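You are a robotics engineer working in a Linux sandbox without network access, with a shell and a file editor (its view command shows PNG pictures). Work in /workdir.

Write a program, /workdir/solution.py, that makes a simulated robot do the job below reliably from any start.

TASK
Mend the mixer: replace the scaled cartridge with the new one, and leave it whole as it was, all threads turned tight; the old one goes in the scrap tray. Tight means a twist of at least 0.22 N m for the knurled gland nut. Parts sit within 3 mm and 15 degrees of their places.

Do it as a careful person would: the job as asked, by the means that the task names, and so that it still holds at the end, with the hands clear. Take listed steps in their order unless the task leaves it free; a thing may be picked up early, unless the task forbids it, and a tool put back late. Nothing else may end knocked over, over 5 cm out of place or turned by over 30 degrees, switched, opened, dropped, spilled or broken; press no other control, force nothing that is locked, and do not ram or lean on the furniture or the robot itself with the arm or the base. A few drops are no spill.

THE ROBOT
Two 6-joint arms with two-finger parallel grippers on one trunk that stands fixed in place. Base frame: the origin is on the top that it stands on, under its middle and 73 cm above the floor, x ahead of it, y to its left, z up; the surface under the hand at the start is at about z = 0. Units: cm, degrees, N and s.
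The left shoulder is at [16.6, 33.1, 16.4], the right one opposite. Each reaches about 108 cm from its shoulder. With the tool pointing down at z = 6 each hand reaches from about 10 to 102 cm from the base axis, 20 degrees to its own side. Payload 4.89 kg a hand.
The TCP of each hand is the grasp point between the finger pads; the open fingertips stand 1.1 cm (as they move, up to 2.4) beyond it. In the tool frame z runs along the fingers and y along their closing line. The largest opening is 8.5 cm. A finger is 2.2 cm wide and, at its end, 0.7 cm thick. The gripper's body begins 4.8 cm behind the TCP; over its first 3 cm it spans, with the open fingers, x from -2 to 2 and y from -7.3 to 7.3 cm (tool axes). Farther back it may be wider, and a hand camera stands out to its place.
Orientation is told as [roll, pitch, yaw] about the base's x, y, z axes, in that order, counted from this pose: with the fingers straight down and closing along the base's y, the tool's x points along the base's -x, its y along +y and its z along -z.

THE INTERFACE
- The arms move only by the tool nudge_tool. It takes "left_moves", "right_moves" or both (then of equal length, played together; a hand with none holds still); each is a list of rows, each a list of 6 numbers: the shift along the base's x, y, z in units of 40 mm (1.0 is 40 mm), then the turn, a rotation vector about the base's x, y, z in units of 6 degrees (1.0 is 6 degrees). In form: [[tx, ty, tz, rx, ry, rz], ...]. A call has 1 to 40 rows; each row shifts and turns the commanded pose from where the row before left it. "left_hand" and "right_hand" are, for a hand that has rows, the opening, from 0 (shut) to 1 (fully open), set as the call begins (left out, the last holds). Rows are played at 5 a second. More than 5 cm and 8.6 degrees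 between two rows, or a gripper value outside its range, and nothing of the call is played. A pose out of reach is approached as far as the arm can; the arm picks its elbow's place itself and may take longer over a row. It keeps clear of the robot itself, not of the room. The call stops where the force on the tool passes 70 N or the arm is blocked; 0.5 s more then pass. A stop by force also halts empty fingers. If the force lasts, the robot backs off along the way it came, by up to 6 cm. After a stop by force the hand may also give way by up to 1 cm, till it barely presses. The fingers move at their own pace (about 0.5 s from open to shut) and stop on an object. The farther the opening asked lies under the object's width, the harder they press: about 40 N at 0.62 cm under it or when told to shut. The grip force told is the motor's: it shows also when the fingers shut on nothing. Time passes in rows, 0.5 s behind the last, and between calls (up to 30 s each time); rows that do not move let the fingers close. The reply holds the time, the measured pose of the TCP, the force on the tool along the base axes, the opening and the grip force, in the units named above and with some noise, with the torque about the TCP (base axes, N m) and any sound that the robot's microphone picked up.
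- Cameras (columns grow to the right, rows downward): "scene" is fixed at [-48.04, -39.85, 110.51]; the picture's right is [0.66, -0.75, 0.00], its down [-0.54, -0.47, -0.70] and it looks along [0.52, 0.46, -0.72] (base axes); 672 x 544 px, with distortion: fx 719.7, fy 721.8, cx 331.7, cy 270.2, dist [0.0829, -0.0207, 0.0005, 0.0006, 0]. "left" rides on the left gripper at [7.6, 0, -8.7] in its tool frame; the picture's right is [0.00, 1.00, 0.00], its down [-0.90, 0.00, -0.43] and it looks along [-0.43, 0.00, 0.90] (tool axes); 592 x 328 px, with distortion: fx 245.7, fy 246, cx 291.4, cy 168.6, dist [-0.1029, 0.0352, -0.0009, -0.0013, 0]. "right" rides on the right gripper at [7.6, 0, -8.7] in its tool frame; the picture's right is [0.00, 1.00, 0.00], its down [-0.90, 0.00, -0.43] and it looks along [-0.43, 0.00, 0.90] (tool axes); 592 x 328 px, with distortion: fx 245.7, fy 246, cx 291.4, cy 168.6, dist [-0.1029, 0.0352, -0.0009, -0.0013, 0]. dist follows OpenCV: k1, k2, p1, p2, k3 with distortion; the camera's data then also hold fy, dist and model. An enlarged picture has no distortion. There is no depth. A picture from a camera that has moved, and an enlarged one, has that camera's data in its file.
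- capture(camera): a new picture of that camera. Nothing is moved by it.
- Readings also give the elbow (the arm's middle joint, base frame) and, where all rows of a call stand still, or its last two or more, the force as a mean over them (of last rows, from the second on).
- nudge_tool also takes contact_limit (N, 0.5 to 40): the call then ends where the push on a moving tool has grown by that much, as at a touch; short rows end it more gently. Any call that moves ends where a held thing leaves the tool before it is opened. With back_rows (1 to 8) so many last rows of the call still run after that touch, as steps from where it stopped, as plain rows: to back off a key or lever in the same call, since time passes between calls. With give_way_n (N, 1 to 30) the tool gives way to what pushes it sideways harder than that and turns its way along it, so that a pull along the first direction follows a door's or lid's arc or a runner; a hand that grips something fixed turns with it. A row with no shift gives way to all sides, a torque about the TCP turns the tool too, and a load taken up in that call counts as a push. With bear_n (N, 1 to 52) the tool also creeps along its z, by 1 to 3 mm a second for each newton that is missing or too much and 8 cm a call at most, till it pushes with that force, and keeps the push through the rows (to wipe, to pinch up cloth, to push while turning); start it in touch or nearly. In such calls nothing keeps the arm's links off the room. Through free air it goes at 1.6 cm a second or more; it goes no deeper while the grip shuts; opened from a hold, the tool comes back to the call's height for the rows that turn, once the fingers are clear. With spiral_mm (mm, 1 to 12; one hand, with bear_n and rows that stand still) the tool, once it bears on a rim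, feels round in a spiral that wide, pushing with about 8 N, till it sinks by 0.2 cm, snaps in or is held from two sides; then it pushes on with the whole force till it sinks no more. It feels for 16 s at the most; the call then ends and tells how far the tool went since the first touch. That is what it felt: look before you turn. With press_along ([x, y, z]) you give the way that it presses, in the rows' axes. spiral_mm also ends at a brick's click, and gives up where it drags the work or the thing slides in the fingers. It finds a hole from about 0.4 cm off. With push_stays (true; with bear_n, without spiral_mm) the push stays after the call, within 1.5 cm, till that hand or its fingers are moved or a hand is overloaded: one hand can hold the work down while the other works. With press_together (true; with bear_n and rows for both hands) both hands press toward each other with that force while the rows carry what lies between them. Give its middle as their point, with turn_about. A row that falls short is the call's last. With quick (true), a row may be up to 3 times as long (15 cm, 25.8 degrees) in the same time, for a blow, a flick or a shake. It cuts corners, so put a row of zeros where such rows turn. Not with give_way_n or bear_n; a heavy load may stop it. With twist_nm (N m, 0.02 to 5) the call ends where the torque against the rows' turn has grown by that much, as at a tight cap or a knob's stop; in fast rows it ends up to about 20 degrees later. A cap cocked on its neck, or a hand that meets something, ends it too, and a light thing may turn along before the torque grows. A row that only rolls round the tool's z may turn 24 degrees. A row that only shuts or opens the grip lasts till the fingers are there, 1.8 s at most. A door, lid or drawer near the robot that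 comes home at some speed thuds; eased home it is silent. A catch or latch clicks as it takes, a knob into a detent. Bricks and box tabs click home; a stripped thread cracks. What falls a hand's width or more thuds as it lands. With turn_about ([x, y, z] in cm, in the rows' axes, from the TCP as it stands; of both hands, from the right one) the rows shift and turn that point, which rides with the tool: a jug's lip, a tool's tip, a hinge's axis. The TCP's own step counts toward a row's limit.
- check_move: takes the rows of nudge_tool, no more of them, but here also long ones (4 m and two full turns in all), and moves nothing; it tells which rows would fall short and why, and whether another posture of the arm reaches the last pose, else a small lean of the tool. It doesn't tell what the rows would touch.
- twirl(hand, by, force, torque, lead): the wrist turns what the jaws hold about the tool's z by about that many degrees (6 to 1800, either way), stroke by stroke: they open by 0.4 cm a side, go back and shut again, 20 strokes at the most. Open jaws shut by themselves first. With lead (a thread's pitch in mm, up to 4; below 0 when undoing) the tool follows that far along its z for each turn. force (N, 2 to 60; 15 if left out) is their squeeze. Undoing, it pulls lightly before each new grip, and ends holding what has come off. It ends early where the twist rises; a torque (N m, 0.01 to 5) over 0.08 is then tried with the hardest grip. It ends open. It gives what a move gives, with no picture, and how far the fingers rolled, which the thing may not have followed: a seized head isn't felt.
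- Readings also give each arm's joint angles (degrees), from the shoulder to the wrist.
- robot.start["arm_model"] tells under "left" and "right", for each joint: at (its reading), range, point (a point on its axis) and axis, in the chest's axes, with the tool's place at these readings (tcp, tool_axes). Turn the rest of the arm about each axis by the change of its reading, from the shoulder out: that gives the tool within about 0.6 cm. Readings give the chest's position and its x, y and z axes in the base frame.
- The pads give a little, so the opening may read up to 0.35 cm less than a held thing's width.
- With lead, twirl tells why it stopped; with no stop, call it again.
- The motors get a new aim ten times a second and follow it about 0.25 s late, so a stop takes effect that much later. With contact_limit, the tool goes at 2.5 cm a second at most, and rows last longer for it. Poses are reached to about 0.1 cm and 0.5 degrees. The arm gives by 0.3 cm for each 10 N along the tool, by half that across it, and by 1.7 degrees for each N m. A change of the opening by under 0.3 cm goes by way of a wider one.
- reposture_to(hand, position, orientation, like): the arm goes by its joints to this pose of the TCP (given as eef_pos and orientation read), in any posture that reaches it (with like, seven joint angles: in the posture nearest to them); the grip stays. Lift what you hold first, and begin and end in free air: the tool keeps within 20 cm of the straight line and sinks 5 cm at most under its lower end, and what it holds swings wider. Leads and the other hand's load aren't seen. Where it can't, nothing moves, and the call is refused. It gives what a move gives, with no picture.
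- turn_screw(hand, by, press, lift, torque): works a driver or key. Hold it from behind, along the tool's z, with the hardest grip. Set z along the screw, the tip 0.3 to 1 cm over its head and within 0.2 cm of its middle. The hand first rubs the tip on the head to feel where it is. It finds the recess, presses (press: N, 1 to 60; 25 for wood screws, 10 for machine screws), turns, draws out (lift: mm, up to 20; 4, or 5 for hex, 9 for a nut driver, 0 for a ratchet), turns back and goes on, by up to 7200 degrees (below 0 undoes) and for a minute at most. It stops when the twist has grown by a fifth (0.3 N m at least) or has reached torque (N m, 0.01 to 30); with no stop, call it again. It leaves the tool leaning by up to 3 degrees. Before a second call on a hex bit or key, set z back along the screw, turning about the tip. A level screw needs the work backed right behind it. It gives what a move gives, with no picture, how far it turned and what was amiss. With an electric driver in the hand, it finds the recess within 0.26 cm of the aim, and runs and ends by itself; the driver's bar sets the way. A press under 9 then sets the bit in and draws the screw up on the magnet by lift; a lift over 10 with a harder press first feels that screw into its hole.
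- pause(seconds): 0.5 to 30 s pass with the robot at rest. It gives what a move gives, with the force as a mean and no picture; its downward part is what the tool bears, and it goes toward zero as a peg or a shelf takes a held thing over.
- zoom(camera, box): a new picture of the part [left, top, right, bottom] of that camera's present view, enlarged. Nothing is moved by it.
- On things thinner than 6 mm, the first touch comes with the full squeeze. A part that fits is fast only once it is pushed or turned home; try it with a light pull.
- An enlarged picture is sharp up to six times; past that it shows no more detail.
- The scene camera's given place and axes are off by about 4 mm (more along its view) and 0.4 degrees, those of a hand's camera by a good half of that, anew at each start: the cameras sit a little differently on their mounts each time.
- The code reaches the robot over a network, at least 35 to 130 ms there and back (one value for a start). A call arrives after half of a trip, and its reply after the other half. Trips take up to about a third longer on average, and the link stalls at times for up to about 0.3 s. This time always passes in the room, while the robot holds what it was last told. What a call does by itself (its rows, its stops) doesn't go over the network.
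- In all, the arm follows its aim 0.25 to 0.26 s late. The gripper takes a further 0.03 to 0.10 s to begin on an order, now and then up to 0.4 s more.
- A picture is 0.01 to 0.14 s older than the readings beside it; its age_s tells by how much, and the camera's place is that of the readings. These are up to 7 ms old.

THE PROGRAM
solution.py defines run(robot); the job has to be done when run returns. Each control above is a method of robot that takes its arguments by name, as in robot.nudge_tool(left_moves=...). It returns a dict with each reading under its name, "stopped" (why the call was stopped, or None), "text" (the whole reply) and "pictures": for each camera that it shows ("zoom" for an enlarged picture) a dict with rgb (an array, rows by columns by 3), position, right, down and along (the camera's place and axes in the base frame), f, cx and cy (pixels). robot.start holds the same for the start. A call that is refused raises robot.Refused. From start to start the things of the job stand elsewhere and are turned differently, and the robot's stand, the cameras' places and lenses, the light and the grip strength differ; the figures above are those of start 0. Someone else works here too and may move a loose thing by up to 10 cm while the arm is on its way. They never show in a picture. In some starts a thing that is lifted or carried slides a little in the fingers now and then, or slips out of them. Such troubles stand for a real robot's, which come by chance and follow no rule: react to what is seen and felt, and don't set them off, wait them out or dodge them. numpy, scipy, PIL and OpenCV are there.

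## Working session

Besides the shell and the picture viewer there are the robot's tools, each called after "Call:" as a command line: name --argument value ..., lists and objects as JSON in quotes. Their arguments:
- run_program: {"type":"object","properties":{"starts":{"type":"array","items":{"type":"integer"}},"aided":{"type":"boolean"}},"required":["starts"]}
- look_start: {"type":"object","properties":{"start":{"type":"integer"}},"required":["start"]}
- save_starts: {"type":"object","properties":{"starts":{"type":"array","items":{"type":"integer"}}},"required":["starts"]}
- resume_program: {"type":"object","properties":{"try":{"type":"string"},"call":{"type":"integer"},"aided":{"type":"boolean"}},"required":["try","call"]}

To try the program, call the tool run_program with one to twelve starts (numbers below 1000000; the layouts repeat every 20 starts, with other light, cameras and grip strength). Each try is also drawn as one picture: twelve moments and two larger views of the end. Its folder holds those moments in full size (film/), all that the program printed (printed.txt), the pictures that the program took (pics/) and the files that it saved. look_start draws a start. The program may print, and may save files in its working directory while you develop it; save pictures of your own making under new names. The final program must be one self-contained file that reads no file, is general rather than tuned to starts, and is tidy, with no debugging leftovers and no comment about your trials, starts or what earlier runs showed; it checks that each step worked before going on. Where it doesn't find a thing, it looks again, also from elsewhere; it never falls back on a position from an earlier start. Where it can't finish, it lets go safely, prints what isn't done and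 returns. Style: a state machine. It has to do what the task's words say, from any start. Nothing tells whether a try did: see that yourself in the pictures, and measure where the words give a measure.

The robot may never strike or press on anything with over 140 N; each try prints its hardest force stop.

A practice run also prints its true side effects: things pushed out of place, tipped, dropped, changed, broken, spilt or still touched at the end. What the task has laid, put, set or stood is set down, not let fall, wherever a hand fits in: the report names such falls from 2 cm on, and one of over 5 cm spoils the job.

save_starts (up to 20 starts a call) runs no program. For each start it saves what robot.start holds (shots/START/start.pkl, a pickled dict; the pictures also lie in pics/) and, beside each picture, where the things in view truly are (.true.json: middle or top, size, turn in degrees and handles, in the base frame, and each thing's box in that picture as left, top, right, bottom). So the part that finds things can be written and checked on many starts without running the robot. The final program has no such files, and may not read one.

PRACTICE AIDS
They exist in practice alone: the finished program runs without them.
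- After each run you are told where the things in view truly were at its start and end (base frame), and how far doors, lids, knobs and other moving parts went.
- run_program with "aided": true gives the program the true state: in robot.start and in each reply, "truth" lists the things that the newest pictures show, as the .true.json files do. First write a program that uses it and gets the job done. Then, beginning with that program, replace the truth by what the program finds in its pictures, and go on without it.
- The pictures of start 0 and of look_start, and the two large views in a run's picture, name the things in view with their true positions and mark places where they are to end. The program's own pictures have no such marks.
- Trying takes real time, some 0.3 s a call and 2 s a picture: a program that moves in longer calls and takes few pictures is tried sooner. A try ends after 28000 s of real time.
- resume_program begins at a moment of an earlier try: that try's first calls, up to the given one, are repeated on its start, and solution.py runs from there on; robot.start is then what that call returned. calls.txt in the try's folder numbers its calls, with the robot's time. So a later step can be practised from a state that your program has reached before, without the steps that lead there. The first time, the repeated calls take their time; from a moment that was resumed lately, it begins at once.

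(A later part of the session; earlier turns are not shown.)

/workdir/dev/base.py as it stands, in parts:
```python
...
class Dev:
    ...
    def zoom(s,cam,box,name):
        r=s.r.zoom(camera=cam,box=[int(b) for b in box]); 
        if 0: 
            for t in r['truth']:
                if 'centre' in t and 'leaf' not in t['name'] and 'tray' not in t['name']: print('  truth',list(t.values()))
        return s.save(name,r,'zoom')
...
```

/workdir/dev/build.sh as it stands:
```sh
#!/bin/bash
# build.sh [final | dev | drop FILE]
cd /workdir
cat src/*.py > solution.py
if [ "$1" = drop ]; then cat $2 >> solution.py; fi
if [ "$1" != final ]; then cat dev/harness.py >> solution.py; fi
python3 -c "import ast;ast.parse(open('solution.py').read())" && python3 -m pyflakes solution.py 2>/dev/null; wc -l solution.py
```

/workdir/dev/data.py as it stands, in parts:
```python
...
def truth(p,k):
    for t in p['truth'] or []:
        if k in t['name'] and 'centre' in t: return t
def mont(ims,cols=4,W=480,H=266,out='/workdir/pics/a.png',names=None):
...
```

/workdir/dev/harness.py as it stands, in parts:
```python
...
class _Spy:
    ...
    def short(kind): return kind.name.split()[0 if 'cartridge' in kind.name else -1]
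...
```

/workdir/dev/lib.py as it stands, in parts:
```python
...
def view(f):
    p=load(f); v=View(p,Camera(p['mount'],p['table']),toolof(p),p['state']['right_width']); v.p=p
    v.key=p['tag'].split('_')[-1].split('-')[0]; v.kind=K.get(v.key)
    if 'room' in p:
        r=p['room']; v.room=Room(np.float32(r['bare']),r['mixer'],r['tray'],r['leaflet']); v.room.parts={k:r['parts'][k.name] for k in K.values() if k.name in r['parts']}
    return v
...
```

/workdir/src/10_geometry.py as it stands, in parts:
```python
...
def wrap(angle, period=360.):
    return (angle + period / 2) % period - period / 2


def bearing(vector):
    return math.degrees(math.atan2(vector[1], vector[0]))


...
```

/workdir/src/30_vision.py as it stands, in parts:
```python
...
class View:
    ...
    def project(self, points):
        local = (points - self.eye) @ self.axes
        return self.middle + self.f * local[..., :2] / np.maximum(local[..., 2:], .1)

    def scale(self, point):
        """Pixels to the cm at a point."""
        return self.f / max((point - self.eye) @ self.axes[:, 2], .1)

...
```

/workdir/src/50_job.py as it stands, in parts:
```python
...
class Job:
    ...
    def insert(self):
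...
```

Call:
resume_program --try "029_start69" --call 104 --aided true

```text
start 69: the program ran to its end; ended at 235 s after 113 calls; force stops 0; side effects: mixer nut is still touched; picture: runs/040_start69/film.png
truly, at the start (base frame, cm): new cartridge middle [24.0, -29.6, 3.2], turned -174.0 degrees; mixer lever middle [27.0, 5.0, 10.0], turned -90.0 degrees; chrome dome middle [29.0, 5.0, 6.9], turned -90.0 degrees; scrap tray top [34.5, -26.9, 0.4], turned -87.0 degrees; mixer leaflet middle [53.3, 9.3, 13.3], turned -100.0 degrees; scrap tray middle [34.5, -26.9, 1.3], turned -87.0 degrees
truly, at the end (base frame, cm): new cartridge middle [24.0, -29.6, 3.2], turned -174.0 degrees; pressure ring middle [29.0, 5.0, 7.6], turned -90.0 degrees; mixer lever middle [27.1, 19.0, 1.1], turned -90.0 degrees; knurled gland nut middle [29.0, 5.0, 6.9], turned -95.0 degrees; chrome dome middle [29.0, -9.0, 1.9], turned -90.0 degrees; scaled cartridge middle [29.0, 5.0, 7.2], turned -90.0 degrees; scrap tray top [34.5, -26.9, 0.4], turned -87.0 degrees; mixer leaflet middle [53.3, 9.3, 13.3], turned -100.0 degrees; scrap tray middle [34.5, -26.9, 1.3], turned -87.0 degrees
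4.04 gf 26.0 nut [(-69.0, 6.9)]  []
do 2 o -93.0 T 0.04 w 4.04 gf 25.8 nut [(-71.0, 6.9)]  []
do 3 o -94.7 T 0.06 w 4.04 gf 25.7 nut [(-73.0, 6.9)]  []
do 4 o -97.0 T 0.03 w 4.04 gf 25.1 nut [(-75.0, 6.9)]  []
do 5 o -98.7 T -0.01 w 4.04 gf 25.9 nut [(-77.0, 6.9)]  []
do 6 o -100.9 T 0.03 w 4.04 gf 25.6 nut [(-79.0, 6.9)]  []
do 7 o -102.7 T 0.04 w 4.04 gf 25.3 nut [(-81.0, 6.9)]  []
do 8 o -104.6 T 0.09 w 4.04 gf 25.7 nut [(-83.0, 6.9)]  []
do 9 o -106.6 T 0.17 w 4.04 gf 25.4 nut [(-85.0, 6.9)]  []
do 10 o -108.6 T -0.02 w 4.04 gf 25.5 nut [(-87.0, 6.9)]  []
do 11 o -110.6 T 0.25 w 4.04 gf 26.2 nut [(-89.0, 6.9)]  []
do 12 o -112.7 T 0.16 w 4.04 gf 25.6 nut [(-91.0, 6.9)]  []
do 13 o -114.4 T 0.25 w 4.04 gf 25.0 nut [(-92.0, 6.9)]  []
do 14 o -116.2 T 0.34 w 4.04 gf 26.0 nut [(-94.0, 6.9)]  []
do 15 o -118.1 T 0.44 w 4.04 gf 26.1 nut [(-95.0, 6.9)]  []
do 16 o -120.1 T 0.51 w 4.04 gf 25.8 nut [(-97.0, 6.9)]  []
do 17 o -121.8 T 0.6 w 4.04 gf 25.5 nut [(-98.0, 6.9)]  []
do 18 o -124.0 T 0.52 w 4.04 gf 26.4 nut [(-99.0, 6.9)]  []
do 19 o -125.8 T 0.42 w 4.08 gf 25.4 nut [(-99.0, 6.9)]  []
twirl 0.3 o -54.1 T -0.02 w 6.1 gf 0.1 nut [(-99.0, 6.9)] the twist at the wrist rose to the torque asked for ['fingers rolled: 1.0', 'strokes: 2']
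twirl 0.45 o -88.3 T -0.02 w 6.18 gf 0.0 nut [(-100.0, 6.9)]  ['fingers rolled: 60.0', 'strokes: 2']
twirl 0.6 o -93.5 T -0.02 w 6.12 gf 0.0 nut [(-100.0, 6.9)]  ['fingers rolled: 60.0', 'strokes: 1']
shut o -93.6 T -0.11 w 4.08 gf 26.0 nut [(-100.0, 6.9)]  []
undo 0 o -92.6 T -0.37 w 4.08 gf 26.0 nut [(-100.0, 6.9)]  []
undo 1 o -91.0 T -0.35 w 4.08 gf 26.3 nut [(-100.0, 6.9)]  []
undo 2 o -89.2 T -0.34 w 4.08 gf 25.4 nut [(-100.0, 6.9)]  []
undo 3 o -87.7 T -0.23 w 4.08 gf 26.1 nut [(-100.0, 6.9)]  []
undo 4 o -86.4 T -0.33 w 4.08 gf 25.7 nut [(-100.0, 6.9)]  []
undo 5 o -84.8 T -0.25 w 4.08 gf 25.7 nut [(-99.0, 6.9)]  []
undo 6 o -83.1 T -0.27 w 4.08 gf 25.3 nut [(-99.0, 6.9)]  []
undo 7 o -81.9 T -0.22 w 4.08 gf 25.9 nut [(-99.0, 6.9)]  []
undo 8 o -80.0 T -0.17 w 4.05 gf 25.5 nut [(-99.0, 6.9)]  []
undo 9 o -78.7 T -0.21 w 4.05 gf 25.4 nut [(-99.0, 6.9)]  []
undo 10 o -77.5 T -0.17 w 4.05 gf 25.4 nut [(-99.0, 6.9)]  []
undo 11 o -76.4 T -0.48 w 4.05 gf 25.1 nut [(-99.0, 6.9)]  []
undo 12 o -74.6 T -0.45 w 4.05 gf 25.3 nut [(-99.0, 6.9)]  []
undo 13 o -73.3 T -0.39 w 4.05 gf 24.7 nut [(-98.0, 6.9)]  []
undo 14 o -71.8 T -0.5 w 4.05 gf 25.3 nut [(-96.0, 6.9)]  []
undo 15 o -70.2 T -0.33 w 4.05 gf 24.9 nut [(-95.0, 6.9)]  []
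```

```bash
cd /workdir; head -20 runs/040_start69/printed.txt
```

```text
[(-90.0, 6.9)]
undo 0 o -109.9 T -0.17 w 4.04 gf 25.9 nut [(-89.0, 6.9)]  []
undo 1 o -108.2 T -0.12 w 4.04 gf 25.5 nut [(-87.0, 6.9)]  []
undo 2 o -106.9 T -0.17 w 4.04 gf 26.2 nut [(-86.0, 6.9)]  []
undo 3 o -105.2 T -0.06 w 4.04 gf 25.6 nut [(-84.0, 6.9)]  []
undo 4 o -103.7 T -0.04 w 4.04 gf 25.3 nut [(-82.0, 6.9)]  []
undo 5 o -102.0 T 0.02 w 4.04 gf 25.7 nut [(-81.0, 6.9)]  []
undo 6 o -100.8 T -0.05 w 4.04 gf 25.6 nut [(-79.0, 6.9)]  []
undo 7 o -99.1 T -0.05 w 4.04 gf 25.8 nut [(-78.0, 6.9)]  []
undo 8 o -97.7 T -0.04 w 4.04 gf 25.9 nut [(-76.0, 6.9)]  []
undo 9 o -95.9 T -0.01 w 4.04 gf 25.9 nut [(-75.0, 6.9)]  []
undo 10 o -94.7 T -0.1 w 4.04 gf 26.0 nut [(-73.0, 6.9)]  []
undo 11 o -93.0 T -0.03 w 4.04 gf 26.0 nut [(-72.0, 6.9)]  []
undo 12 o -91.7 T -0.03 w 4.04 gf 25.5 nut [(-70.0, 6.9)]  []
undo 13 o -90.0 T -0.04 w 4.04 gf 25.5 nut [(-69.0, 6.9)]  []
undo 14 o -88.7 T -0.03 w 4.04 gf 26.3 nut [(-67.0, 6.9)]  []
undo 15 o -87.0 T -0.01 w 4.04 gf 25.8 nut [(-66.0, 6.9)]  []
do 0 o -88.7 T 0.03 w 4.04 gf 25.4 nut [(-67.0, 6.9)]  []
do 1 o -90.7 T 0.03 w 4.04 gf 26.0 nut [(-69.0, 6.9)]  []
do 2 o -93.0 T 0.04 w 4.04 gf 25.8 nut [(-71.0, 6.9)]  []
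```

```bash
cd /workdir; grep -A5 "## UNSCREW" runs/028_start78/log.txt | cut -c1-150; cat > dev/x2.py <<'EOF'
import numpy as np
def run(robot):
    def yaw():
        r=robot.zoom(camera='right',box=[240,130,350,250])
        return [(t['yaw'],t['centre'][2]) for t in r['truth'] if 'nut' in t['name']]
    def show(tag,r): print(tag,'o',r['right_orientation'][2],'T',r['right_ft_torque'][2],'gf',r['right_gripper_force'],yaw(),r['stopped'] or '',[l for l in r['text'].split('\n') if 'heard' in l])
    show('open',robot.nudge_tool(right_moves=[[0]*6],right_hand=.72))
    show('back',robot.nudge_tool(right_moves=[[0,0,0,0,0,20/6]]*14))
    show('shut',robot.nudge_tool(right_moves=[[0]*6],right_hand=0))
    for i in range(14):
        show('do %d'%i,robot.nudge_tool(right_moves=[[0,0,0,0,0,-3/6]]))
    for i in range(3):
        show('fast %d'%i,robot.nudge_tool(right_moves=[[0,0,0,0,0,-20/6]]*3))
EOF
cp dev/x2.py solution.py
```

```text
## UNSCREW nut-tab 1 t 129.4
104 nudge {moves: 1, hand: 0.71} t=130.5 p=[29.06, 14.93, 8.44] o=[-0.2, 0.0, 0.2] F=[-0.4, -0.2, -1.0] T=0.02 w=6.08 gf=0.2 
105 nudge {moves: 6} t=132.2 p=[28.95, 14.99, 8.51] o=[-0.3, -0.2, -104.7] F=[-0.2, -1.1, -0.4] T=-0.01 w=6.08 gf=0.0 
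106 nudge {moves: 1} t=133.0 p=[28.95, 15.06, 8.75] o=[-0.3, -0.1, -104.5] F=[-0.3, 0.7, 0.9] T=-0.02 w=6.08 gf=0.0 
107 nudge {moves: 1, hand: 0.0} t=134.5 p=[29.0, 15.04, 8.76] o=[0.1, 0.2, -104.5] F=[3.1, 1.0, 0.2] T=-0.03 w=4.07 gf=43.7 
108 nudge {moves: 17, twist_nm: 1.2} t=138.5 p=[29.0, 15.01, 8.9] o=[0.0, 0.1, -144.4] F=[2.2, 1.9, 4.6] T=-0.04 w=4.07 gf=43.7 
```

Call:
resume_program --try "028_start78" --call 107 --aided true

```text
start 78: the program ran to its end; ended at 156 s after 40 calls; force stops 0; side effects: mixer nut is still touched; picture: runs/041_start78/film.png
truly, at the start (base frame, cm): new cartridge middle [10.5, 0.4, 3.2], turned -16.0 degrees; mixer lever middle [27.0, 15.0, 10.0], turned -90.0 degrees; chrome dome middle [29.0, 15.0, 6.9], turned -90.0 degrees; scrap tray top [24.1, -9.5, 0.4], turned 41.0 degrees; mixer leaflet middle [48.6, 23.8, 13.3], turned -99.0 degrees; scrap tray middle [24.1, -9.5, 1.3], turned 41.0 degrees
truly, at the end (base frame, cm): new cartridge middle [10.5, 0.4, 3.2], turned -16.0 degrees; pressure ring middle [29.0, 15.0, 7.6], turned -90.0 degrees; mixer lever middle [13.1, 21.0, 1.1], turned -90.0 degrees; knurled gland nut middle [29.0, 15.0, 6.9], turned -108.0 degrees; chrome dome middle [39.0, -5.1, 1.9], turned -30.0 degrees; scaled cartridge middle [29.0, 15.0, 7.2], turned -90.0 degrees; scrap tray top [24.1, -9.5, 0.4], turned 41.0 degrees; mixer leaflet middle [48.6, 23.8, 13.3], turned -99.0 degrees; scrap tray middle [24.1, -9.5, 1.3], turned 41.0 degrees
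open o -104.6 T 0.0 gf 0.1 [(-90.0, 6.9)]  []
back o 175.9 T 0.0 gf 0.1 [(-90.0, 6.9)]  []
shut o 175.9 T 0.17 gf 43.2 [(-90.0, 6.9)]  []
do 0 o 173.1 T 0.35 gf 43.1 [(-93.0, 6.9)]  []
do 1 o 170.4 T 0.5 gf 43.2 [(-95.0, 6.9)]  []
do 2 o 167.4 T 0.48 gf 43.2 [(-98.0, 6.9)]  []
do 3 o 164.9 T 0.63 gf 43.5 [(-100.0, 6.9)]  []
do 4 o 161.6 T 0.61 gf 44.2 [(-101.0, 6.9)]  []
do 5 o 158.7 T 0.51 gf 43.4 [(-101.0, 6.9)]  []
do 6 o 155.6 T 0.47 gf 43.4 [(-101.0, 6.9)]  []
do 7 o 152.1 T 0.36 gf 44.1 [(-102.0, 6.9)]  []
do 8 o 149.2 T 0.25 gf 43.9 [(-102.0, 6.9)]  []
do 9 o 146.5 T 0.56 gf 42.5 [(-102.0, 6.9)]  []
do 10 o 143.9 T 0.71 gf 42.6 [(-102.0, 6.9)]  []
do 11 o 141.0 T 0.85 gf 42.4 [(-103.0, 6.9)]  []
do 12 o 137.6 T 0.6 gf 43.4 [(-103.0, 6.9)]  []
do 13 o 134.3 T 0.52 gf 43.7 [(-104.0, 6.9)]  []
fast 0 o 74.5 T 0.59 gf 42.5 [(-105.0, 6.9)]  []
fast 1 o 14.0 T 0.32 gf 43.4 [(-106.0, 6.9)]  []
fast 2 o -45.4 T 0.54 gf 43.5 [(-108.0, 6.9)]  []
```

```bash
cd /workdir; dev/build.sh final; cmp solution.py /tmp/final_039.py && cmp solution.py runs/039_start300/solution.py && echo same
```

```text
1453 solution.py
same
```

View /workdir/runs/039_start311/film.png

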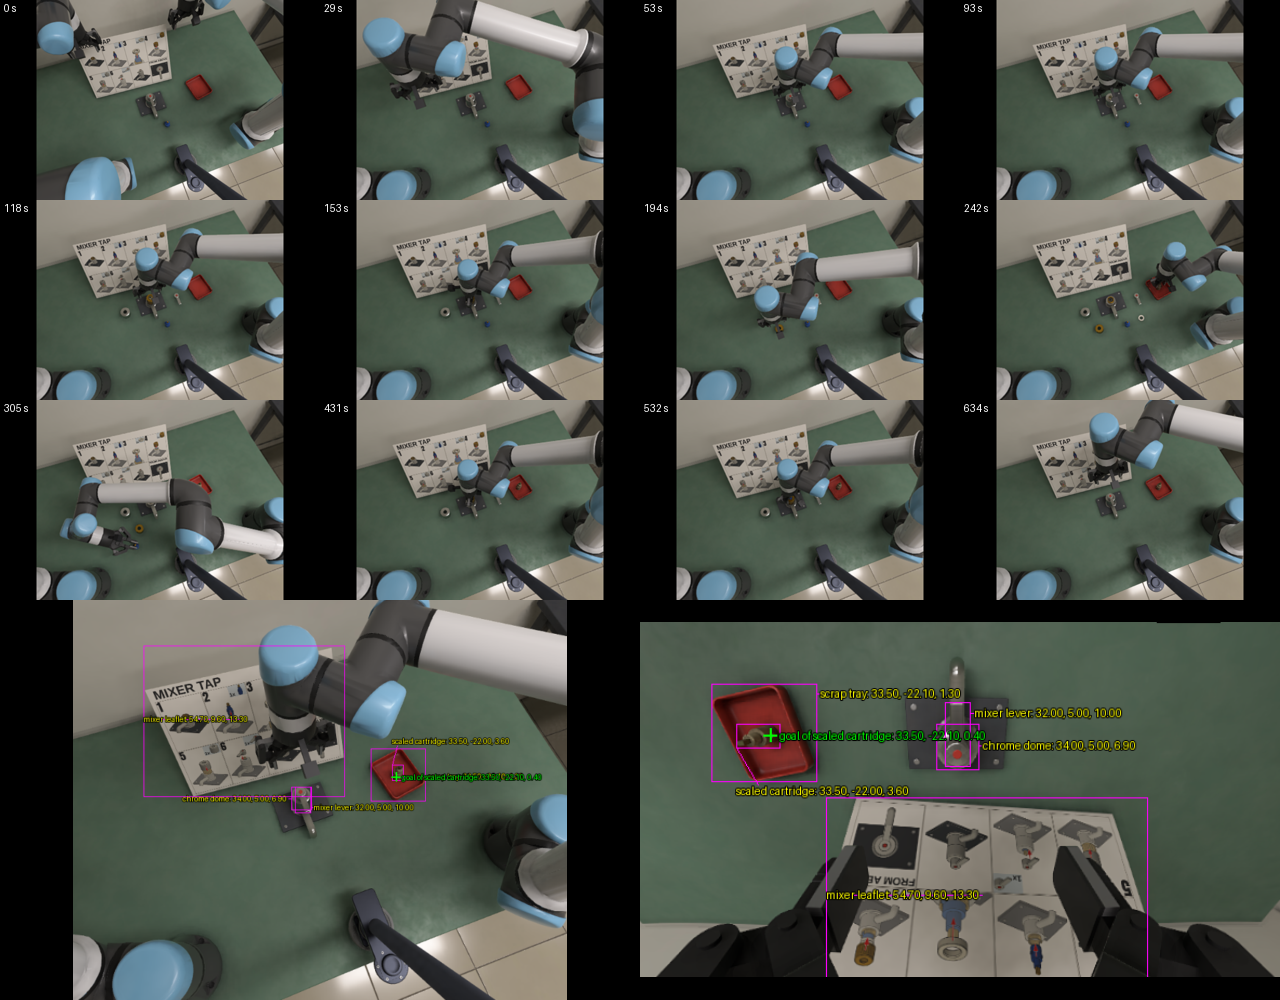

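View /workdir/runs/039_start308/film.png

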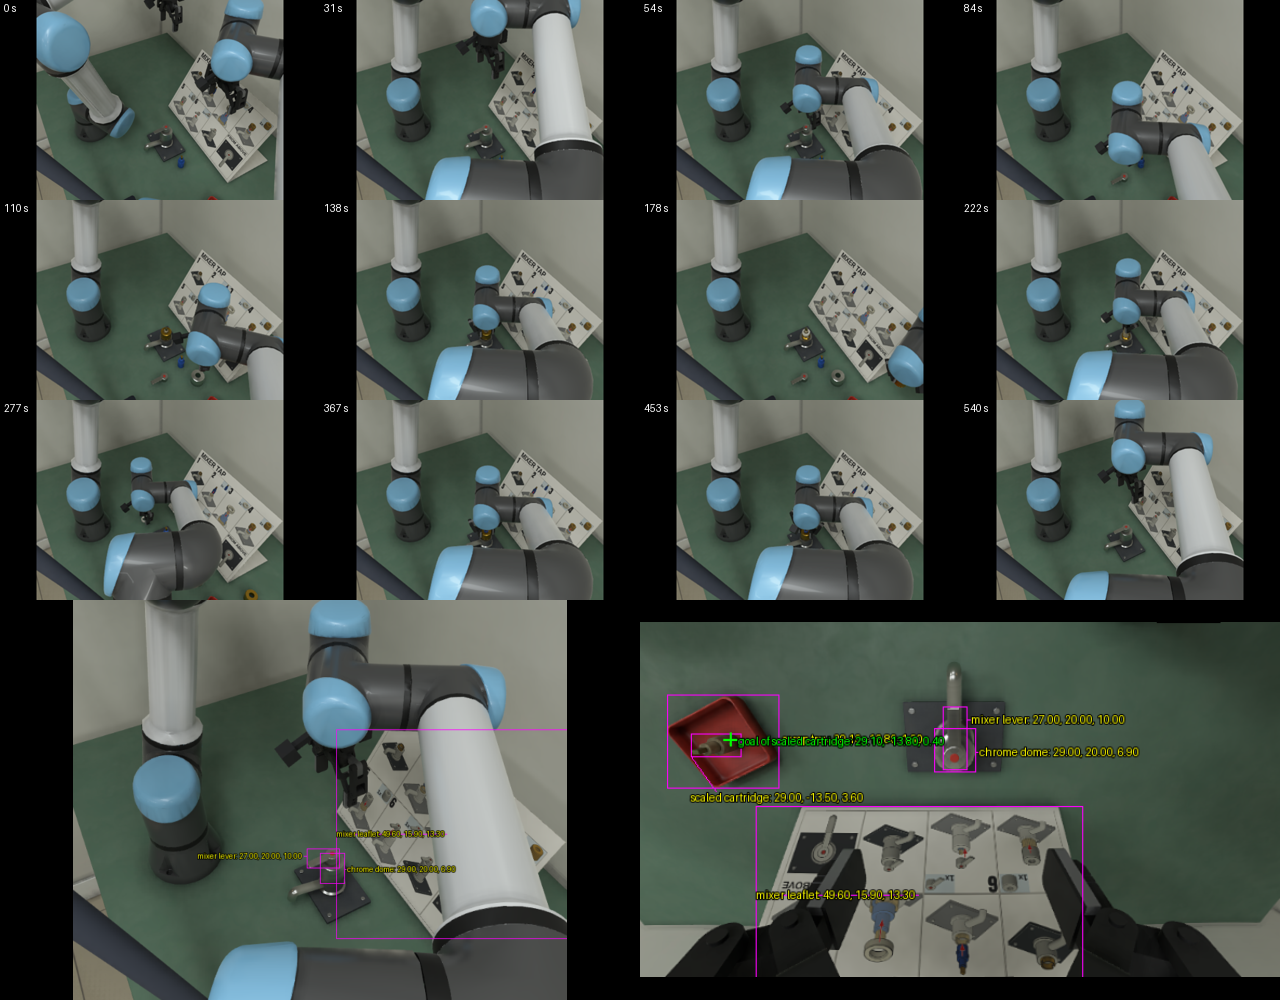

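```bash
cd /workdir/dev; cat > /tmp/t.py <<'EOF'
import sys; sys.path.insert(0,'/workdir/dev')
from lib import *
items=[]
for f in glob.glob('/workdir/runs/036_*/*approach_new-mix.pkl')+glob.glob('/workdir/runs/030_*/*approach_new-mix.pkl')+glob.glob('/workdir/runs/029_*/*approach_new-mix.pkl'):
    v=view(f); t=truth(v.p,'new')
    if t is None: continue
    c=np.array(t['centre']); rel=wrap(bearing(v.eye-c)-t['yaw'])
    items.append((rel,t['tilt'],v.scale(c),f,v,c))
ims=[];names=[]
for a in range(-180,180,45):
    cand=[i for i in items if i[1]<5 and abs(wrap(i[0]-a))<23]
    if not cand: continue
    i=max(cand,key=lambda i:i[2]); v,c=i[4],i[5]
    u=v.project(c); r=int(3.3*v.scale(c))
    ims.append(cv2.getRectSubPix(v.rgb,(2*r,2*r),tuple(map(float,u)))); names.append('%.0f'%i[0])
for i in sorted([i for i in items if i[1]>60],key=lambda i:-i[2])[:8]:
    v,c=i[4],i[5]; u=v.project(c); r=int(3.6*v.scale(c))
    ims.append(cv2.getRectSubPix(v.rgb,(2*r,2*r),tuple(map(float,u)))); names.append(short(i[3])[:12])
mont(ims,4,360,360,out='/tmp/a.png',names=names)
EOF
python3 /tmp/t.py; ls /workdir/pics | head -50
```

```text
a.png
b.png
c.png
m0.png
m12.png
m18.png
m6.png
```

View /tmp/a.png

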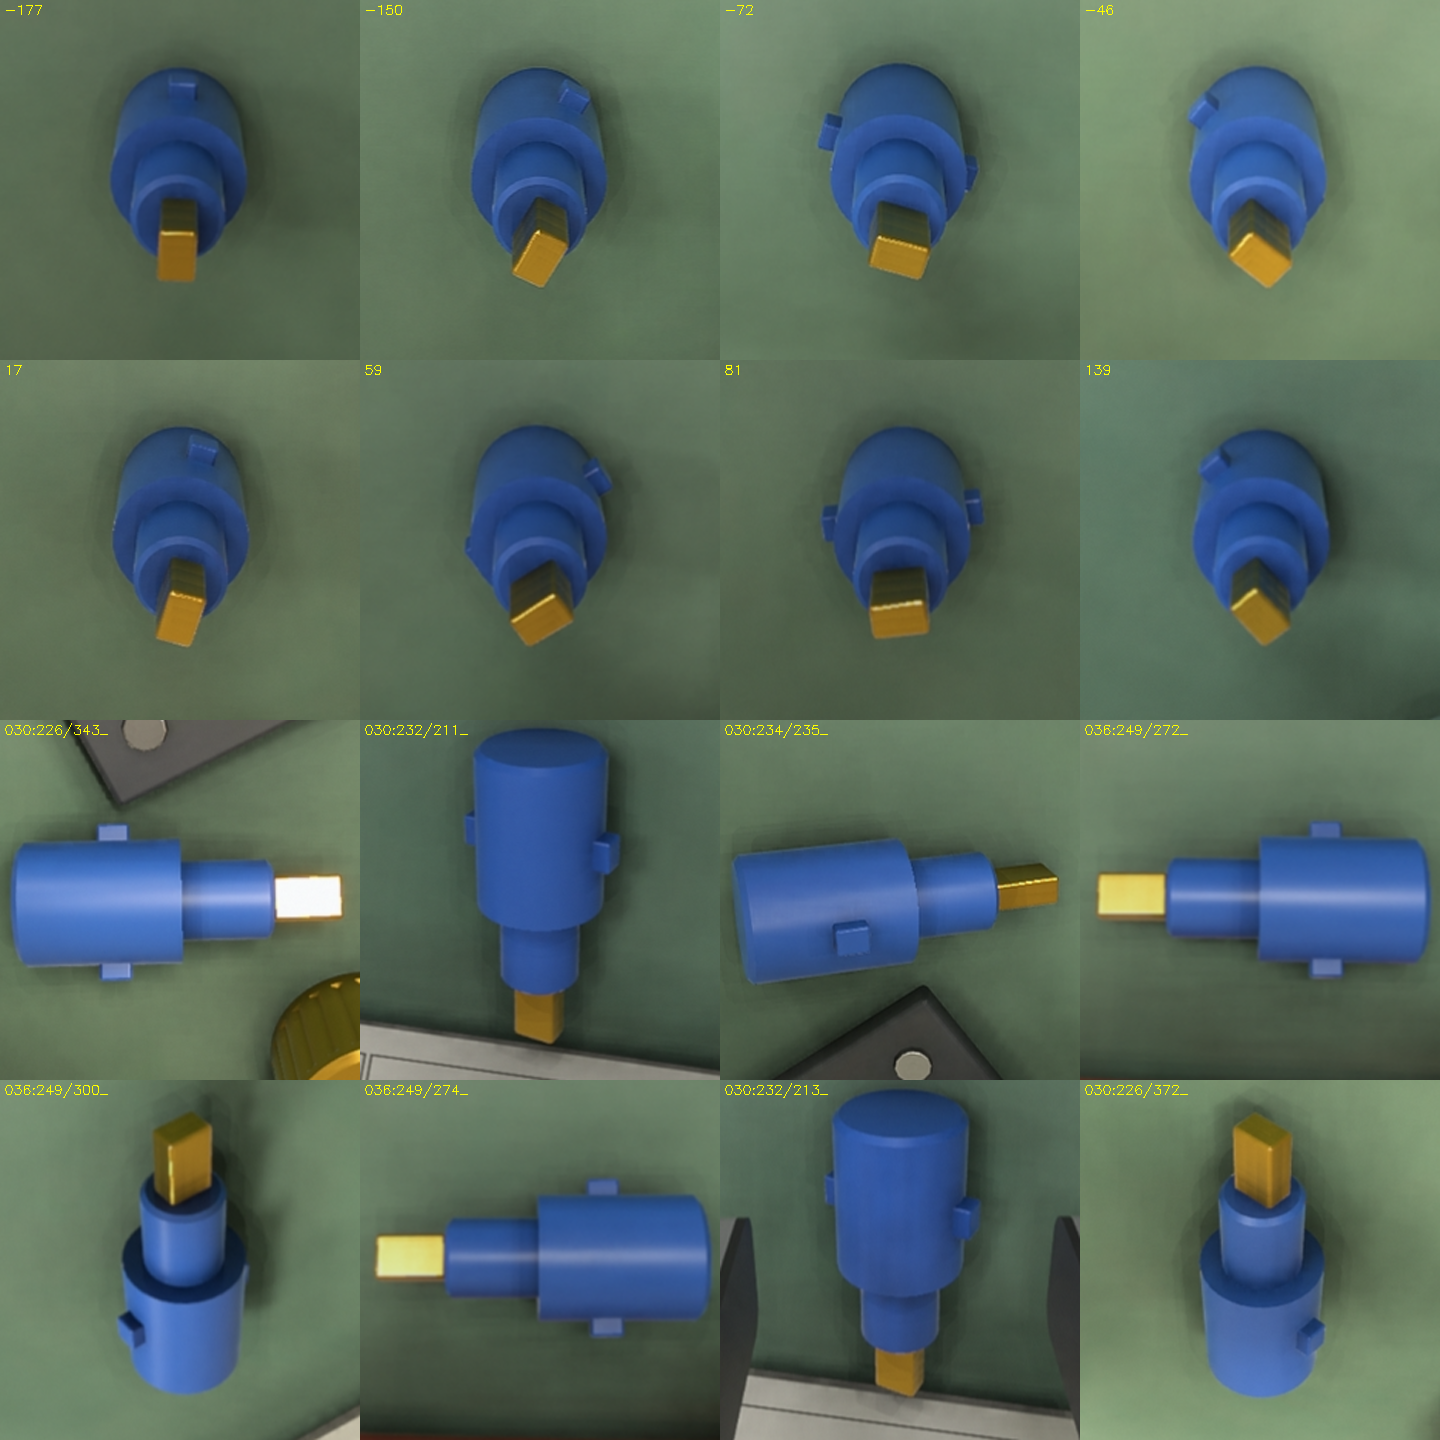

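Call:
run_program --starts '[312,313,314,315,316,317,318,319,1328,2342,3369,4390]'

```text
start 312: the program ran to its end; ended at 619 s after 466 calls; force stops 0; side effects: none; picture: runs/042_start312/film.png
truly, at the start (base frame, cm): new cartridge middle [44.9, 18.1, 3.2], turned 87.0 degrees; mixer lever middle [32.0, 15.0, 10.0], turned -90.0 degrees; chrome dome middle [34.0, 15.0, 6.9], turned -90.0 degrees; scrap tray top [32.2, -14.1, 0.4], turned -79.0 degrees; mixer leaflet middle [59.2, 22.1, 13.3], turned -93.0 degrees; scrap tray middle [32.2, -14.1, 1.3], turned -79.0 degrees
truly, at the end (base frame, cm): mixer lever middle [32.1, 14.9, 10.0], turned -90.0 degrees; chrome dome middle [34.0, 15.0, 6.9], turned -89.0 degrees; scaled cartridge middle [32.0, -14.0, 3.6], turned -91.0 degrees; scrap tray top [32.2, -14.1, 0.4], turned -79.0 degrees; mixer leaflet middle [59.2, 22.1, 13.3], turned -93.0 degrees; scrap tray middle [32.2, -14.1, 1.3], turned -79.0 degrees
The pressure ring slipped from the fingers.
The gland nut took a twist of 0.29 N m.
The dome is not seen where it was.
Done: the mixer is whole with its new cartridge, and the scaled one is in the tray.

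start 313: the program ran to its end; ended at 585 s after 440 calls; force stops 0; side effects: none; picture: runs/042_start313/film.png
truly, at the start (base frame, cm): new cartridge middle [40.3, 10.0, 3.2], turned -34.0 degrees; mixer lever middle [32.0, 10.0, 10.0], turned -90.0 degrees; chrome dome middle [34.0, 10.0, 6.9], turned -90.0 degrees; mixer leaflet middle [56.4, 3.4, 13.3], turned -97.0 degrees; scrap tray middle [29.6, -11.3, 1.3], turned -64.0 degrees
truly, at the end (base frame, cm): new cartridge middle [34.0, 10.0, 7.2], turned -91.0 degrees; mixer lever middle [32.0, 10.1, 9.9], turned -91.0 degrees; chrome dome middle [34.0, 10.0, 6.9], turned -90.0 degrees; scaled cartridge middle [29.5, -11.6, 3.6], turned -89.0 degrees; scrap tray top [29.6, -11.3, 0.4], turned -64.0 degrees; mixer leaflet middle [56.4, 3.4, 13.3], turned -97.0 degrees; scrap tray middle [29.6, -11.3, 1.3], turned -64.0 degrees
The gland nut took a twist of 0.33 N m.
Done: the mixer is whole with its new cartridge, and the scaled one is in the tray.

start 314: the program ran to its end; ended at 533 s after 397 calls; force stops 0; side effects: none; picture: runs/042_start314/film.png
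truly, at the start (base frame, cm): new cartridge middle [30.2, -4.8, 3.2], turned -47.0 degrees; mixer lever middle [27.0, 10.0, 10.0], turned -90.0 degrees; chrome dome middle [29.0, 10.0, 6.9], turned -90.0 degrees; mixer leaflet middle [52.4, 9.9, 13.3], turned -78.0 degrees
truly, at the end (base frame, cm): new cartridge middle [29.0, 10.0, 7.2], turned -89.0 degrees; mixer lever middle [27.0, 10.1, 10.0], turned -90.0 degrees; chrome dome middle [29.0, 10.0, 6.9], turned -89.0 degrees; scaled cartridge middle [17.6, -13.5, 3.6], turned -91.0 degrees; scrap tray top [17.5, -13.4, 0.4], turned 131.0 degrees; mixer leaflet middle [52.4, 9.9, 13.3], turned -78.0 degrees; scrap tray middle [17.5, -13.4, 1.3], turned 131.0 degrees
The gland nut took a twist of 0.29 N m.
Done: the mixer is whole with its new cartridge, and the scaled one is in the tray.

start 315: the program ran to its end; ended at 555 s after 412 calls; force stops 0; side effects: none; picture: runs/042_start315/film.png
truly, at the start (base frame, cm): new cartridge middle [20.2, -9.3, 3.2], turned -98.0 degrees; mixer lever middle [22.0, 5.0, 10.0], turned -90.0 degrees; chrome dome middle [24.0, 5.0, 6.9], turned -90.0 degrees; scrap tray top [32.1, -23.5, 0.4], turned -73.0 degrees; mixer leaflet middle [43.7, 14.1, 13.3], turned -72.0 degrees; scrap tray middle [32.1, -23.5, 1.3], turned -73.0 degrees
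truly, at the end (base frame, cm): mixer lever middle [22.0, 5.0, 10.0], turned -90.0 degrees; chrome dome middle [24.0, 5.0, 6.9], turned -90.0 degrees; scaled cartridge middle [32.0, -23.5, 3.6], turned -89.0 degrees; scrap tray top [32.1, -23.5, 0.4], turned -73.0 degrees; mixer leaflet middle [43.7, 14.1, 13.3], turned -72.0 degrees; scrap tray middle [32.1, -23.5, 1.3], turned -73.0 degrees
The gland nut took a twist of 0.35 N m.
Done: the mixer is whole with its new cartridge, and the scaled one is in the tray.

start 316: the program ran to its end; ended at 556 s after 435 calls; force stops 0; side effects: none; picture: runs/042_start316/film.png
truly, at the start (base frame, cm): new cartridge middle [31.0, 12.4, 3.2], turned -164.0 degrees; mixer lever middle [22.0, 5.0, 10.0], turned -90.0 degrees; chrome dome middle [24.0, 5.0, 6.9], turned -90.0 degrees; scrap tray top [20.1, -16.0, 0.4], turned -61.0 degrees; mixer leaflet middle [47.1, 2.7, 13.3], turned -88.0 degrees
truly, at the end (base frame, cm): mixer lever middle [22.0, 5.0, 10.0], turned -90.0 degrees; chrome dome middle [24.0, 5.0, 6.9], turned -90.0 degrees; scaled cartridge middle [20.0, -16.1, 3.6], turned -88.0 degrees; scrap tray top [20.1, -16.0, 0.4], turned -61.0 degrees; mixer leaflet middle [47.1, 2.7, 13.3], turned -88.0 degrees; scrap tray middle [20.1, -16.0, 1.3], turned -61.0 degrees
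The gland nut took a twist of 0.32 N m.
Done: the mixer is whole with its new cartridge, and the scaled one is in the tray.

start 317: the program ran to its end; ended at 513 s after 382 calls; force stops 0; side effects: none; picture: runs/042_start317/film.png
truly, at the start (base frame, cm): mixer lever middle [32.0, 10.0, 10.0], turned -90.0 degrees; chrome dome middle [34.0, 10.0, 6.9], turned -90.0 degrees; scrap tray top [33.9, -8.8, 0.4], turned 98.0 degrees; mixer leaflet middle [60.5, 15.1, 13.3], turned -82.0 degrees; scrap tray middle [33.9, -8.8, 1.3], turned 98.0 degrees
truly, at the end (base frame, cm): mixer lever middle [32.1, 10.0, 10.0], turned -90.0 degrees; chrome dome middle [34.0, 10.0, 6.9], turned -90.0 degrees; scaled cartridge middle [33.9, -8.4, 3.6], turned -89.0 degrees; scrap tray top [33.9, -8.8, 0.4], turned 98.0 degrees; mixer leaflet middle [60.5, 15.1, 13.3], turned -82.0 degrees; scrap tray middle [33.9, -8.8, 1.3], turned 98.0 degrees
The gland nut took a twist of 0.30 N m.
Done: the mixer is whole with its new cartridge, and the scaled one is in the tray.

start 318: the program ran to its end; ended at 573 s after 438 calls; force stops 0; side effects: none; picture: runs/042_start318/film.png
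truly, at the start (base frame, cm): new cartridge middle [10.5, 0.4, 3.2], turned -16.0 degrees; mixer lever middle [27.0, 15.0, 10.0], turned -90.0 degrees; chrome dome middle [29.0, 15.0, 6.9], turned -90.0 degrees; scrap tray top [24.1, -9.5, 0.4], turned 41.0 degrees; mixer leaflet middle [48.6, 23.8, 13.3], turned -99.0 degrees
truly, at the end (base frame, cm): mixer lever middle [27.0, 15.0, 10.0], turned -90.0 degrees; chrome dome middle [29.0, 15.0, 6.9], turned -90.0 degrees; scaled cartridge middle [24.4, -9.5, 3.6], turned -89.0 degrees; scrap tray top [24.1, -9.5, 0.4], turned 41.0 degrees; mixer leaflet middle [48.6, 23.8, 13.3], turned -99.0 degrees; scrap tray middle [24.1, -9.5, 1.3], turned 41.0 degrees
The gland nut took a twist of 0.33 N m.
Done: the mixer is whole with its new cartridge, and the scaled one is in the tray.

start 319: the program ran to its end; ended at 582 s after 430 calls; force stops 0; side effects: none; picture: runs/042_start319/film.png
truly, at the start (base frame, cm): new cartridge middle [40.4, 5.2, 3.2], turned 158.0 degrees; mixer lever middle [32.0, 20.0, 10.0], turned -90.0 degrees; chrome dome middle [34.0, 20.0, 6.9], turned -90.0 degrees; scrap tray top [31.4, -8.7, 0.4], turned -52.0 degrees; mixer leaflet middle [58.1, 14.5, 13.3], turned -84.0 degrees; scrap tray middle [31.4, -8.7, 1.3], turned -52.0 degrees
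truly, at the end (base frame, cm): mixer lever middle [32.1, 19.9, 10.0], turned -90.0 degrees; chrome dome middle [34.0, 20.0, 6.9], turned -90.0 degrees; scaled cartridge middle [31.3, -8.6, 3.6], turned -88.0 degrees; scrap tray top [31.4, -8.7, 0.4], turned -52.0 degrees; mixer leaflet middle [58.1, 14.5, 13.3], turned -84.0 degrees; scrap tray middle [31.4, -8.7, 1.3], turned -52.0 degrees
The gland nut took a twist of 0.35 N m.
Done: the mixer is whole with its new cartridge, and the scaled one is in the tray.

start 1328: the program ran to its end; ended at 515 s after 378 calls; force stops 0; side effects: none; picture: runs/042_start1328/film.png
truly, at the start (base frame, cm): new cartridge middle [29.1, 8.8, 3.2], turned 67.0 degrees; mixer lever middle [27.0, 20.0, 10.0], turned -90.0 degrees; chrome dome middle [29.0, 20.0, 6.9], turned -90.0 degrees; scrap tray top [29.1, -13.8, 0.4], turned -68.0 degrees; mixer leaflet middle [49.6, 15.9, 13.3], turned -90.0 degrees; scrap tray middle [29.1, -13.8, 1.3], turned -68.0 degrees
truly, at the end (base frame, cm): new cartridge middle [29.0, 20.0, 7.2], turned -91.0 degrees; mixer lever middle [27.0, 20.0, 10.0], turned -90.0 degrees; chrome dome middle [29.0, 20.0, 6.9], turned -89.0 degrees; scaled cartridge middle [29.0, -13.5, 3.6], turned -90.0 degrees; scrap tray top [29.1, -13.8, 0.4], turned -68.0 degrees; mixer leaflet middle [49.6, 15.9, 13.3], turned -90.0 degrees; scrap tray middle [29.1, -13.8, 1.3], turned -68.0 degrees
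The pressure ring slipped from the fingers.
The gland nut took a twist of 0.27 N m.
Done: the mixer is whole with its new cartridge, and the scaled one is in the tray.

start 2342: the program ran to its end; ended at 863 s after 617 calls; force stops 0; side effects: none; picture: runs/042_start2342/film.png
truly, at the start (base frame, cm): new cartridge middle [30.2, 32.4, 3.2], turned 69.0 degrees; mixer lever middle [32.0, 20.0, 10.0], turned -90.0 degrees; chrome dome middle [34.0, 20.0, 6.9], turned -90.0 degrees; scrap tray top [18.8, 4.2, 0.4], turned 100.0 degrees; mixer leaflet middle [54.5, 21.1, 13.3], turned -76.0 degrees; scrap tray middle [18.8, 4.2, 1.3], turned 100.0 degrees
truly, at the end (base frame, cm): new cartridge middle [30.2, 32.4, 3.2], turned 69.0 degrees; pressure ring middle [32.9, 5.3, 2.5], turned 85.0 degrees; mixer lever middle [31.0, 5.1, 1.1], turned -90.0 degrees; knurled gland nut middle [17.1, 19.0, 1.5], turned -105.0 degrees; chrome dome middle [41.0, 5.0, 1.9], turned -90.0 degrees; scaled cartridge middle [34.0, 20.0, 7.2], turned -90.0 degrees; scrap tray top [18.8, 4.2, 0.4], turned 100.0 degrees
The pressure ring slipped from the fingers.
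The pressure ring is not seen where it was.
The pressure ring is not seen where it was.
The pressure ring is not seen where it was.
The pressure ring is not seen where it was.
The pressure ring is not seen where it was.
The pressure ring is not seen where it was.
The pressure ring is not seen where it was.
The pressure ring is not seen where it was.
The pressure ring is not seen where it was.
The pressure ring is not seen where it was.
Gave up: step APPROACH failed 14 times.
Not done: pressure ring standing on the table; scaled cartridge in the scrap tray; new cartridge fitted to the mixer; pressure ring fitted to the mixer; gland nut fitted to the mixer; dome fitted to the mixer; lever fitted to the mixer.

start 3369: the program ran to its end; ended at 617 s after 511 calls; force stops 0; side effects: none; picture: runs/042_start3369/film.png
truly, at the start (base frame, cm): new cartridge middle [24.0, -29.6, 3.2], turned -174.0 degrees; mixer lever middle [27.0, 5.0, 10.0], turned -90.0 degrees; chrome dome middle [29.0, 5.0, 6.9], turned -90.0 degrees; scrap tray top [34.5, -26.9, 0.4], turned -87.0 degrees; mixer leaflet middle [53.3, 9.3, 13.3], turned -100.0 degrees; scrap tray middle [34.5, -26.9, 1.3], turned -87.0 degrees
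truly, at the end (base frame, cm): mixer lever middle [27.0, 5.0, 10.0], turned -90.0 degrees; chrome dome middle [29.0, 5.0, 6.9], turned -89.0 degrees; scaled cartridge middle [34.5, -26.5, 3.6], turned -90.0 degrees; scrap tray top [34.5, -26.9, 0.4], turned -87.0 degrees; mixer leaflet middle [53.3, 9.3, 13.3], turned -100.0 degrees; scrap tray middle [34.5, -26.9, 1.3], turned -87.0 degrees
The gland nut took a twist of 0.24 N m.
The gland nut took a twist of 0.32 N m.
Done: the mixer is whole with its new cartridge, and the scaled one is in the tray.

start 4390: the program ran to its end; ended at 510 s after 368 calls; force stops 0; side effects: none; picture: runs/042_start4390/film.png
truly, at the start (base frame, cm): mixer lever middle [22.0, 15.0, 10.0], turned -90.0 degrees; chrome dome middle [24.0, 15.0, 6.9], turned -90.0 degrees; scrap tray top [18.9, -10.8, 0.4], turned -122.0 degrees; mixer leaflet middle [40.5, 18.8, 13.3], turned -86.0 degrees; scrap tray middle [18.9, -10.8, 1.3], turned -122.0 degrees
truly, at the end (base frame, cm): mixer lever middle [22.1, 15.0, 10.0], turned -90.0 degrees; chrome dome middle [24.0, 15.0, 6.9], turned -89.0 degrees; scaled cartridge middle [18.9, -10.5, 3.6], turned -89.0 degrees; scrap tray top [18.9, -10.8, 0.4], turned -122.0 degrees; mixer leaflet middle [40.5, 18.8, 13.3], turned -86.0 degrees; scrap tray middle [18.9, -10.8, 1.3], turned -122.0 degrees
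The gland nut took a twist of 0.36 N m.
Done: the mixer is whole with its new cartridge, and the scaled one is in the tray.
```

```bash
cd /workdir; ls runs/042_start2342/pics | grep png | tr '\n' ' '; python3 - <<'EOF'
import glob,cv2,sys
sys.path.insert(0,'/workdir/dev')
from data import *
fs=sorted(glob.glob('/workdir/runs/042_start2342/pics/*.png'))
fs=[f for f in fs if 140<int(os.path.basename(f)[:3])<260][:24]
mont([cv2.imread(f)[...,::-1] for f in fs],4,400,222,out='/tmp/a.png',names=[os.path.basename(f) for f in fs])
EOF
```

```text
000_left.png 000_right.png 000_scene.png 013_right.png 017_right.png 020_right.png 023_right.png 027_right.png 031_zoom.png 034_zoom.png 039_zoom.png 044_zoom.png 048_zoom.png 051_right.png 052_zoom.png 056_zoom.png 058_zoom.png 066_zoom.png 071_right.png 072_zoom.png 079_zoom.png 085_zoom.png 087_zoom.png 096_zoom.png 100_right.png 101_zoom.png 108_zoom.png 114_zoom.png 116_zoom.png 153_zoom.png 157_right.png 158_zoom.png 165_zoom.png 169_zoom.png 172_zoom.png 178_zoom.png 188_right.png 189_zoom.png 193_right.png 194_zoom.png 197_right.png 198_zoom.png 202_right.png 203_zoom.png 204_zoom.png 207_right.png 208_zoom.png 209_zoom.png 210_zoom.png 211_zoom.png 215_right.png 216_zoom.png 217_zoom.png 218_zoom.png 219_zoom.png 220_zoom.png 221_zoom.png 225_right.png 226_zoom.png 227_zoom.png 232_zoom.png 236_right.png 237_zoom.png 238_zoom.png 241_right.png 242_zoom.png 246_zoom.png 249_right.png 250_zoom.png 253_right.png 254_zoom.png 255_zoom.png 256_zoom.png 260_right.png 261_zoom.png 262_zoom.png 263_zoom.png 267_right.png 268_zoom.png 272_right.png 273_zoom.png 274_zoom.png 275_zoom.png 277_zoom.png 280_right.png 281_zoom.png 282_zoom.png 283_zoom.png 284_zoom.png 285_zoom.png 286_zoom.png 292_zoom.png 296_right.png 297_zoom.png 300_right.png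 301_zoom.png 304_zoom.png 308_right.png 309_zoom.png 310_zoom.png 311_zoom.png 314_right.png 315_zoom.png 316_zoom.png 317_zoom.png 320_right.png 321_zoom.png 322_zoom.png 326_right.png 327_zoom.png 330_right.png 331_zoom.png 332_zoom.png 333_zoom.png 334_zoom.png 342_right.png 343_zoom.png 344_zoom.png 348_zoom.png 351_zoom.png 354_right.png 355_zoom.png 356_zoom.png 357_zoom.png 360_right.png 361_zoom.png 362_zoom.png 364_zoom.png 365_zoom.png 368_right.png 369_zoom.png 370_zoom.png 373_right.png 374_zoom.png 375_zoom.png 378_right.png 379_zoom.png 383_right.png 384_zoom.png 385_zoom.png 386_zoom.png 387_zoom.png 390_right.png 391_zoom.png 392_zoom.png 393_zoom.png 396_right.png 397_zoom.png 401_right.png 402_zoom.png 403_zoom.png 404_zoom.png 405_zoom.png 408_right.png 409_zoom.png 410_zoom.png 411_zoom.png 415_right.png 418_right.png 419_zoom.png 420_zoom.png 421_zoom.png 424_right.png 425_zoom.png 426_zoom.png 427_zoom.png 428_zoom.png 429_zoom.png 430_zoom.png 434_right.png 435_zoom.png 436_zoom.png 437_zoom.png 438_zoom.png 439_zoom.png 440_zoom.png 443_zoom.png 446_zoom.png 449_right.png 450_zoom.png 454_right.png 455_zoom.png 456_zoom.png 457_zoom.png 460_right.png 461_zoom.png 462_zoom.png 465_right.png 466_zoom.png 469_right.png 470_zoom.png 471_zoom.png 484_zoom.png 488_right.png 489_zoom.png 490_zoom.png 493_right.png 494_zoom.png 495_zoom.png 496_zoom.png 499_right.png 500_zoom.png 501_zoom.png 502_zoom.png 505_right.png 506_zoom.png 507_zoom.png 511_right.png 512_zoom.png 515_right.png 516_zoom.png 517_zoom.png 518_zoom.png 519_zoom.png 522_right.png 523_zoom.png 524_zoom.png 525_zoom.png 528_zoom.png 531_right.png 532_zoom.png 536_right.png 537_zoom.png 538_zoom.png 539_zoom.png 542_right.png 543_zoom.png 544_zoom.png 545_zoom.png 548_right.png 549_zoom.png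 550_zoom.png 551_zoom.png 554_right.png 555_zoom.png 556_zoom.png 557_zoom.png 558_zoom.png 559_zoom.png 563_right.png 564_zoom.png 567_right.png 568_zoom.png 569_zoom.png 570_zoom.png 571_zoom.png 572_zoom.png 573_zoom.png 576_zoom.png 579_zoom.png 582_right.png 583_zoom.png 586_right.png 587_zoom.png 588_zoom.png 589_zoom.png 591_zoom.png 599_right.png 600_zoom.png 601_zoom.png 602_zoom.png 603_zoom.png 606_right.png 607_zoom.png 608_zoom.png 609_zoom.png 617_right.png 618_zoom.png 619_zoom.png 620_zoom.png 621_zoom.png 622_zoom.png 623_zoom.png 627_zoom.png 630_right.png 631_zoom.png 634_right.png 635_zoom.png 636_zoom.png 637_zoom.png 641_right.png 642_zoom.png 645_right.png 646_zoom.png 647_zoom.png 648_zoom.png 651_right.png 652_zoom.png 653_zoom.png 654_zoom.png 663_right.png 664_zoom.png 665_zoom.png 666_zoom.png 667_zoom.png 668_zoom.png 669_zoom.png 
```

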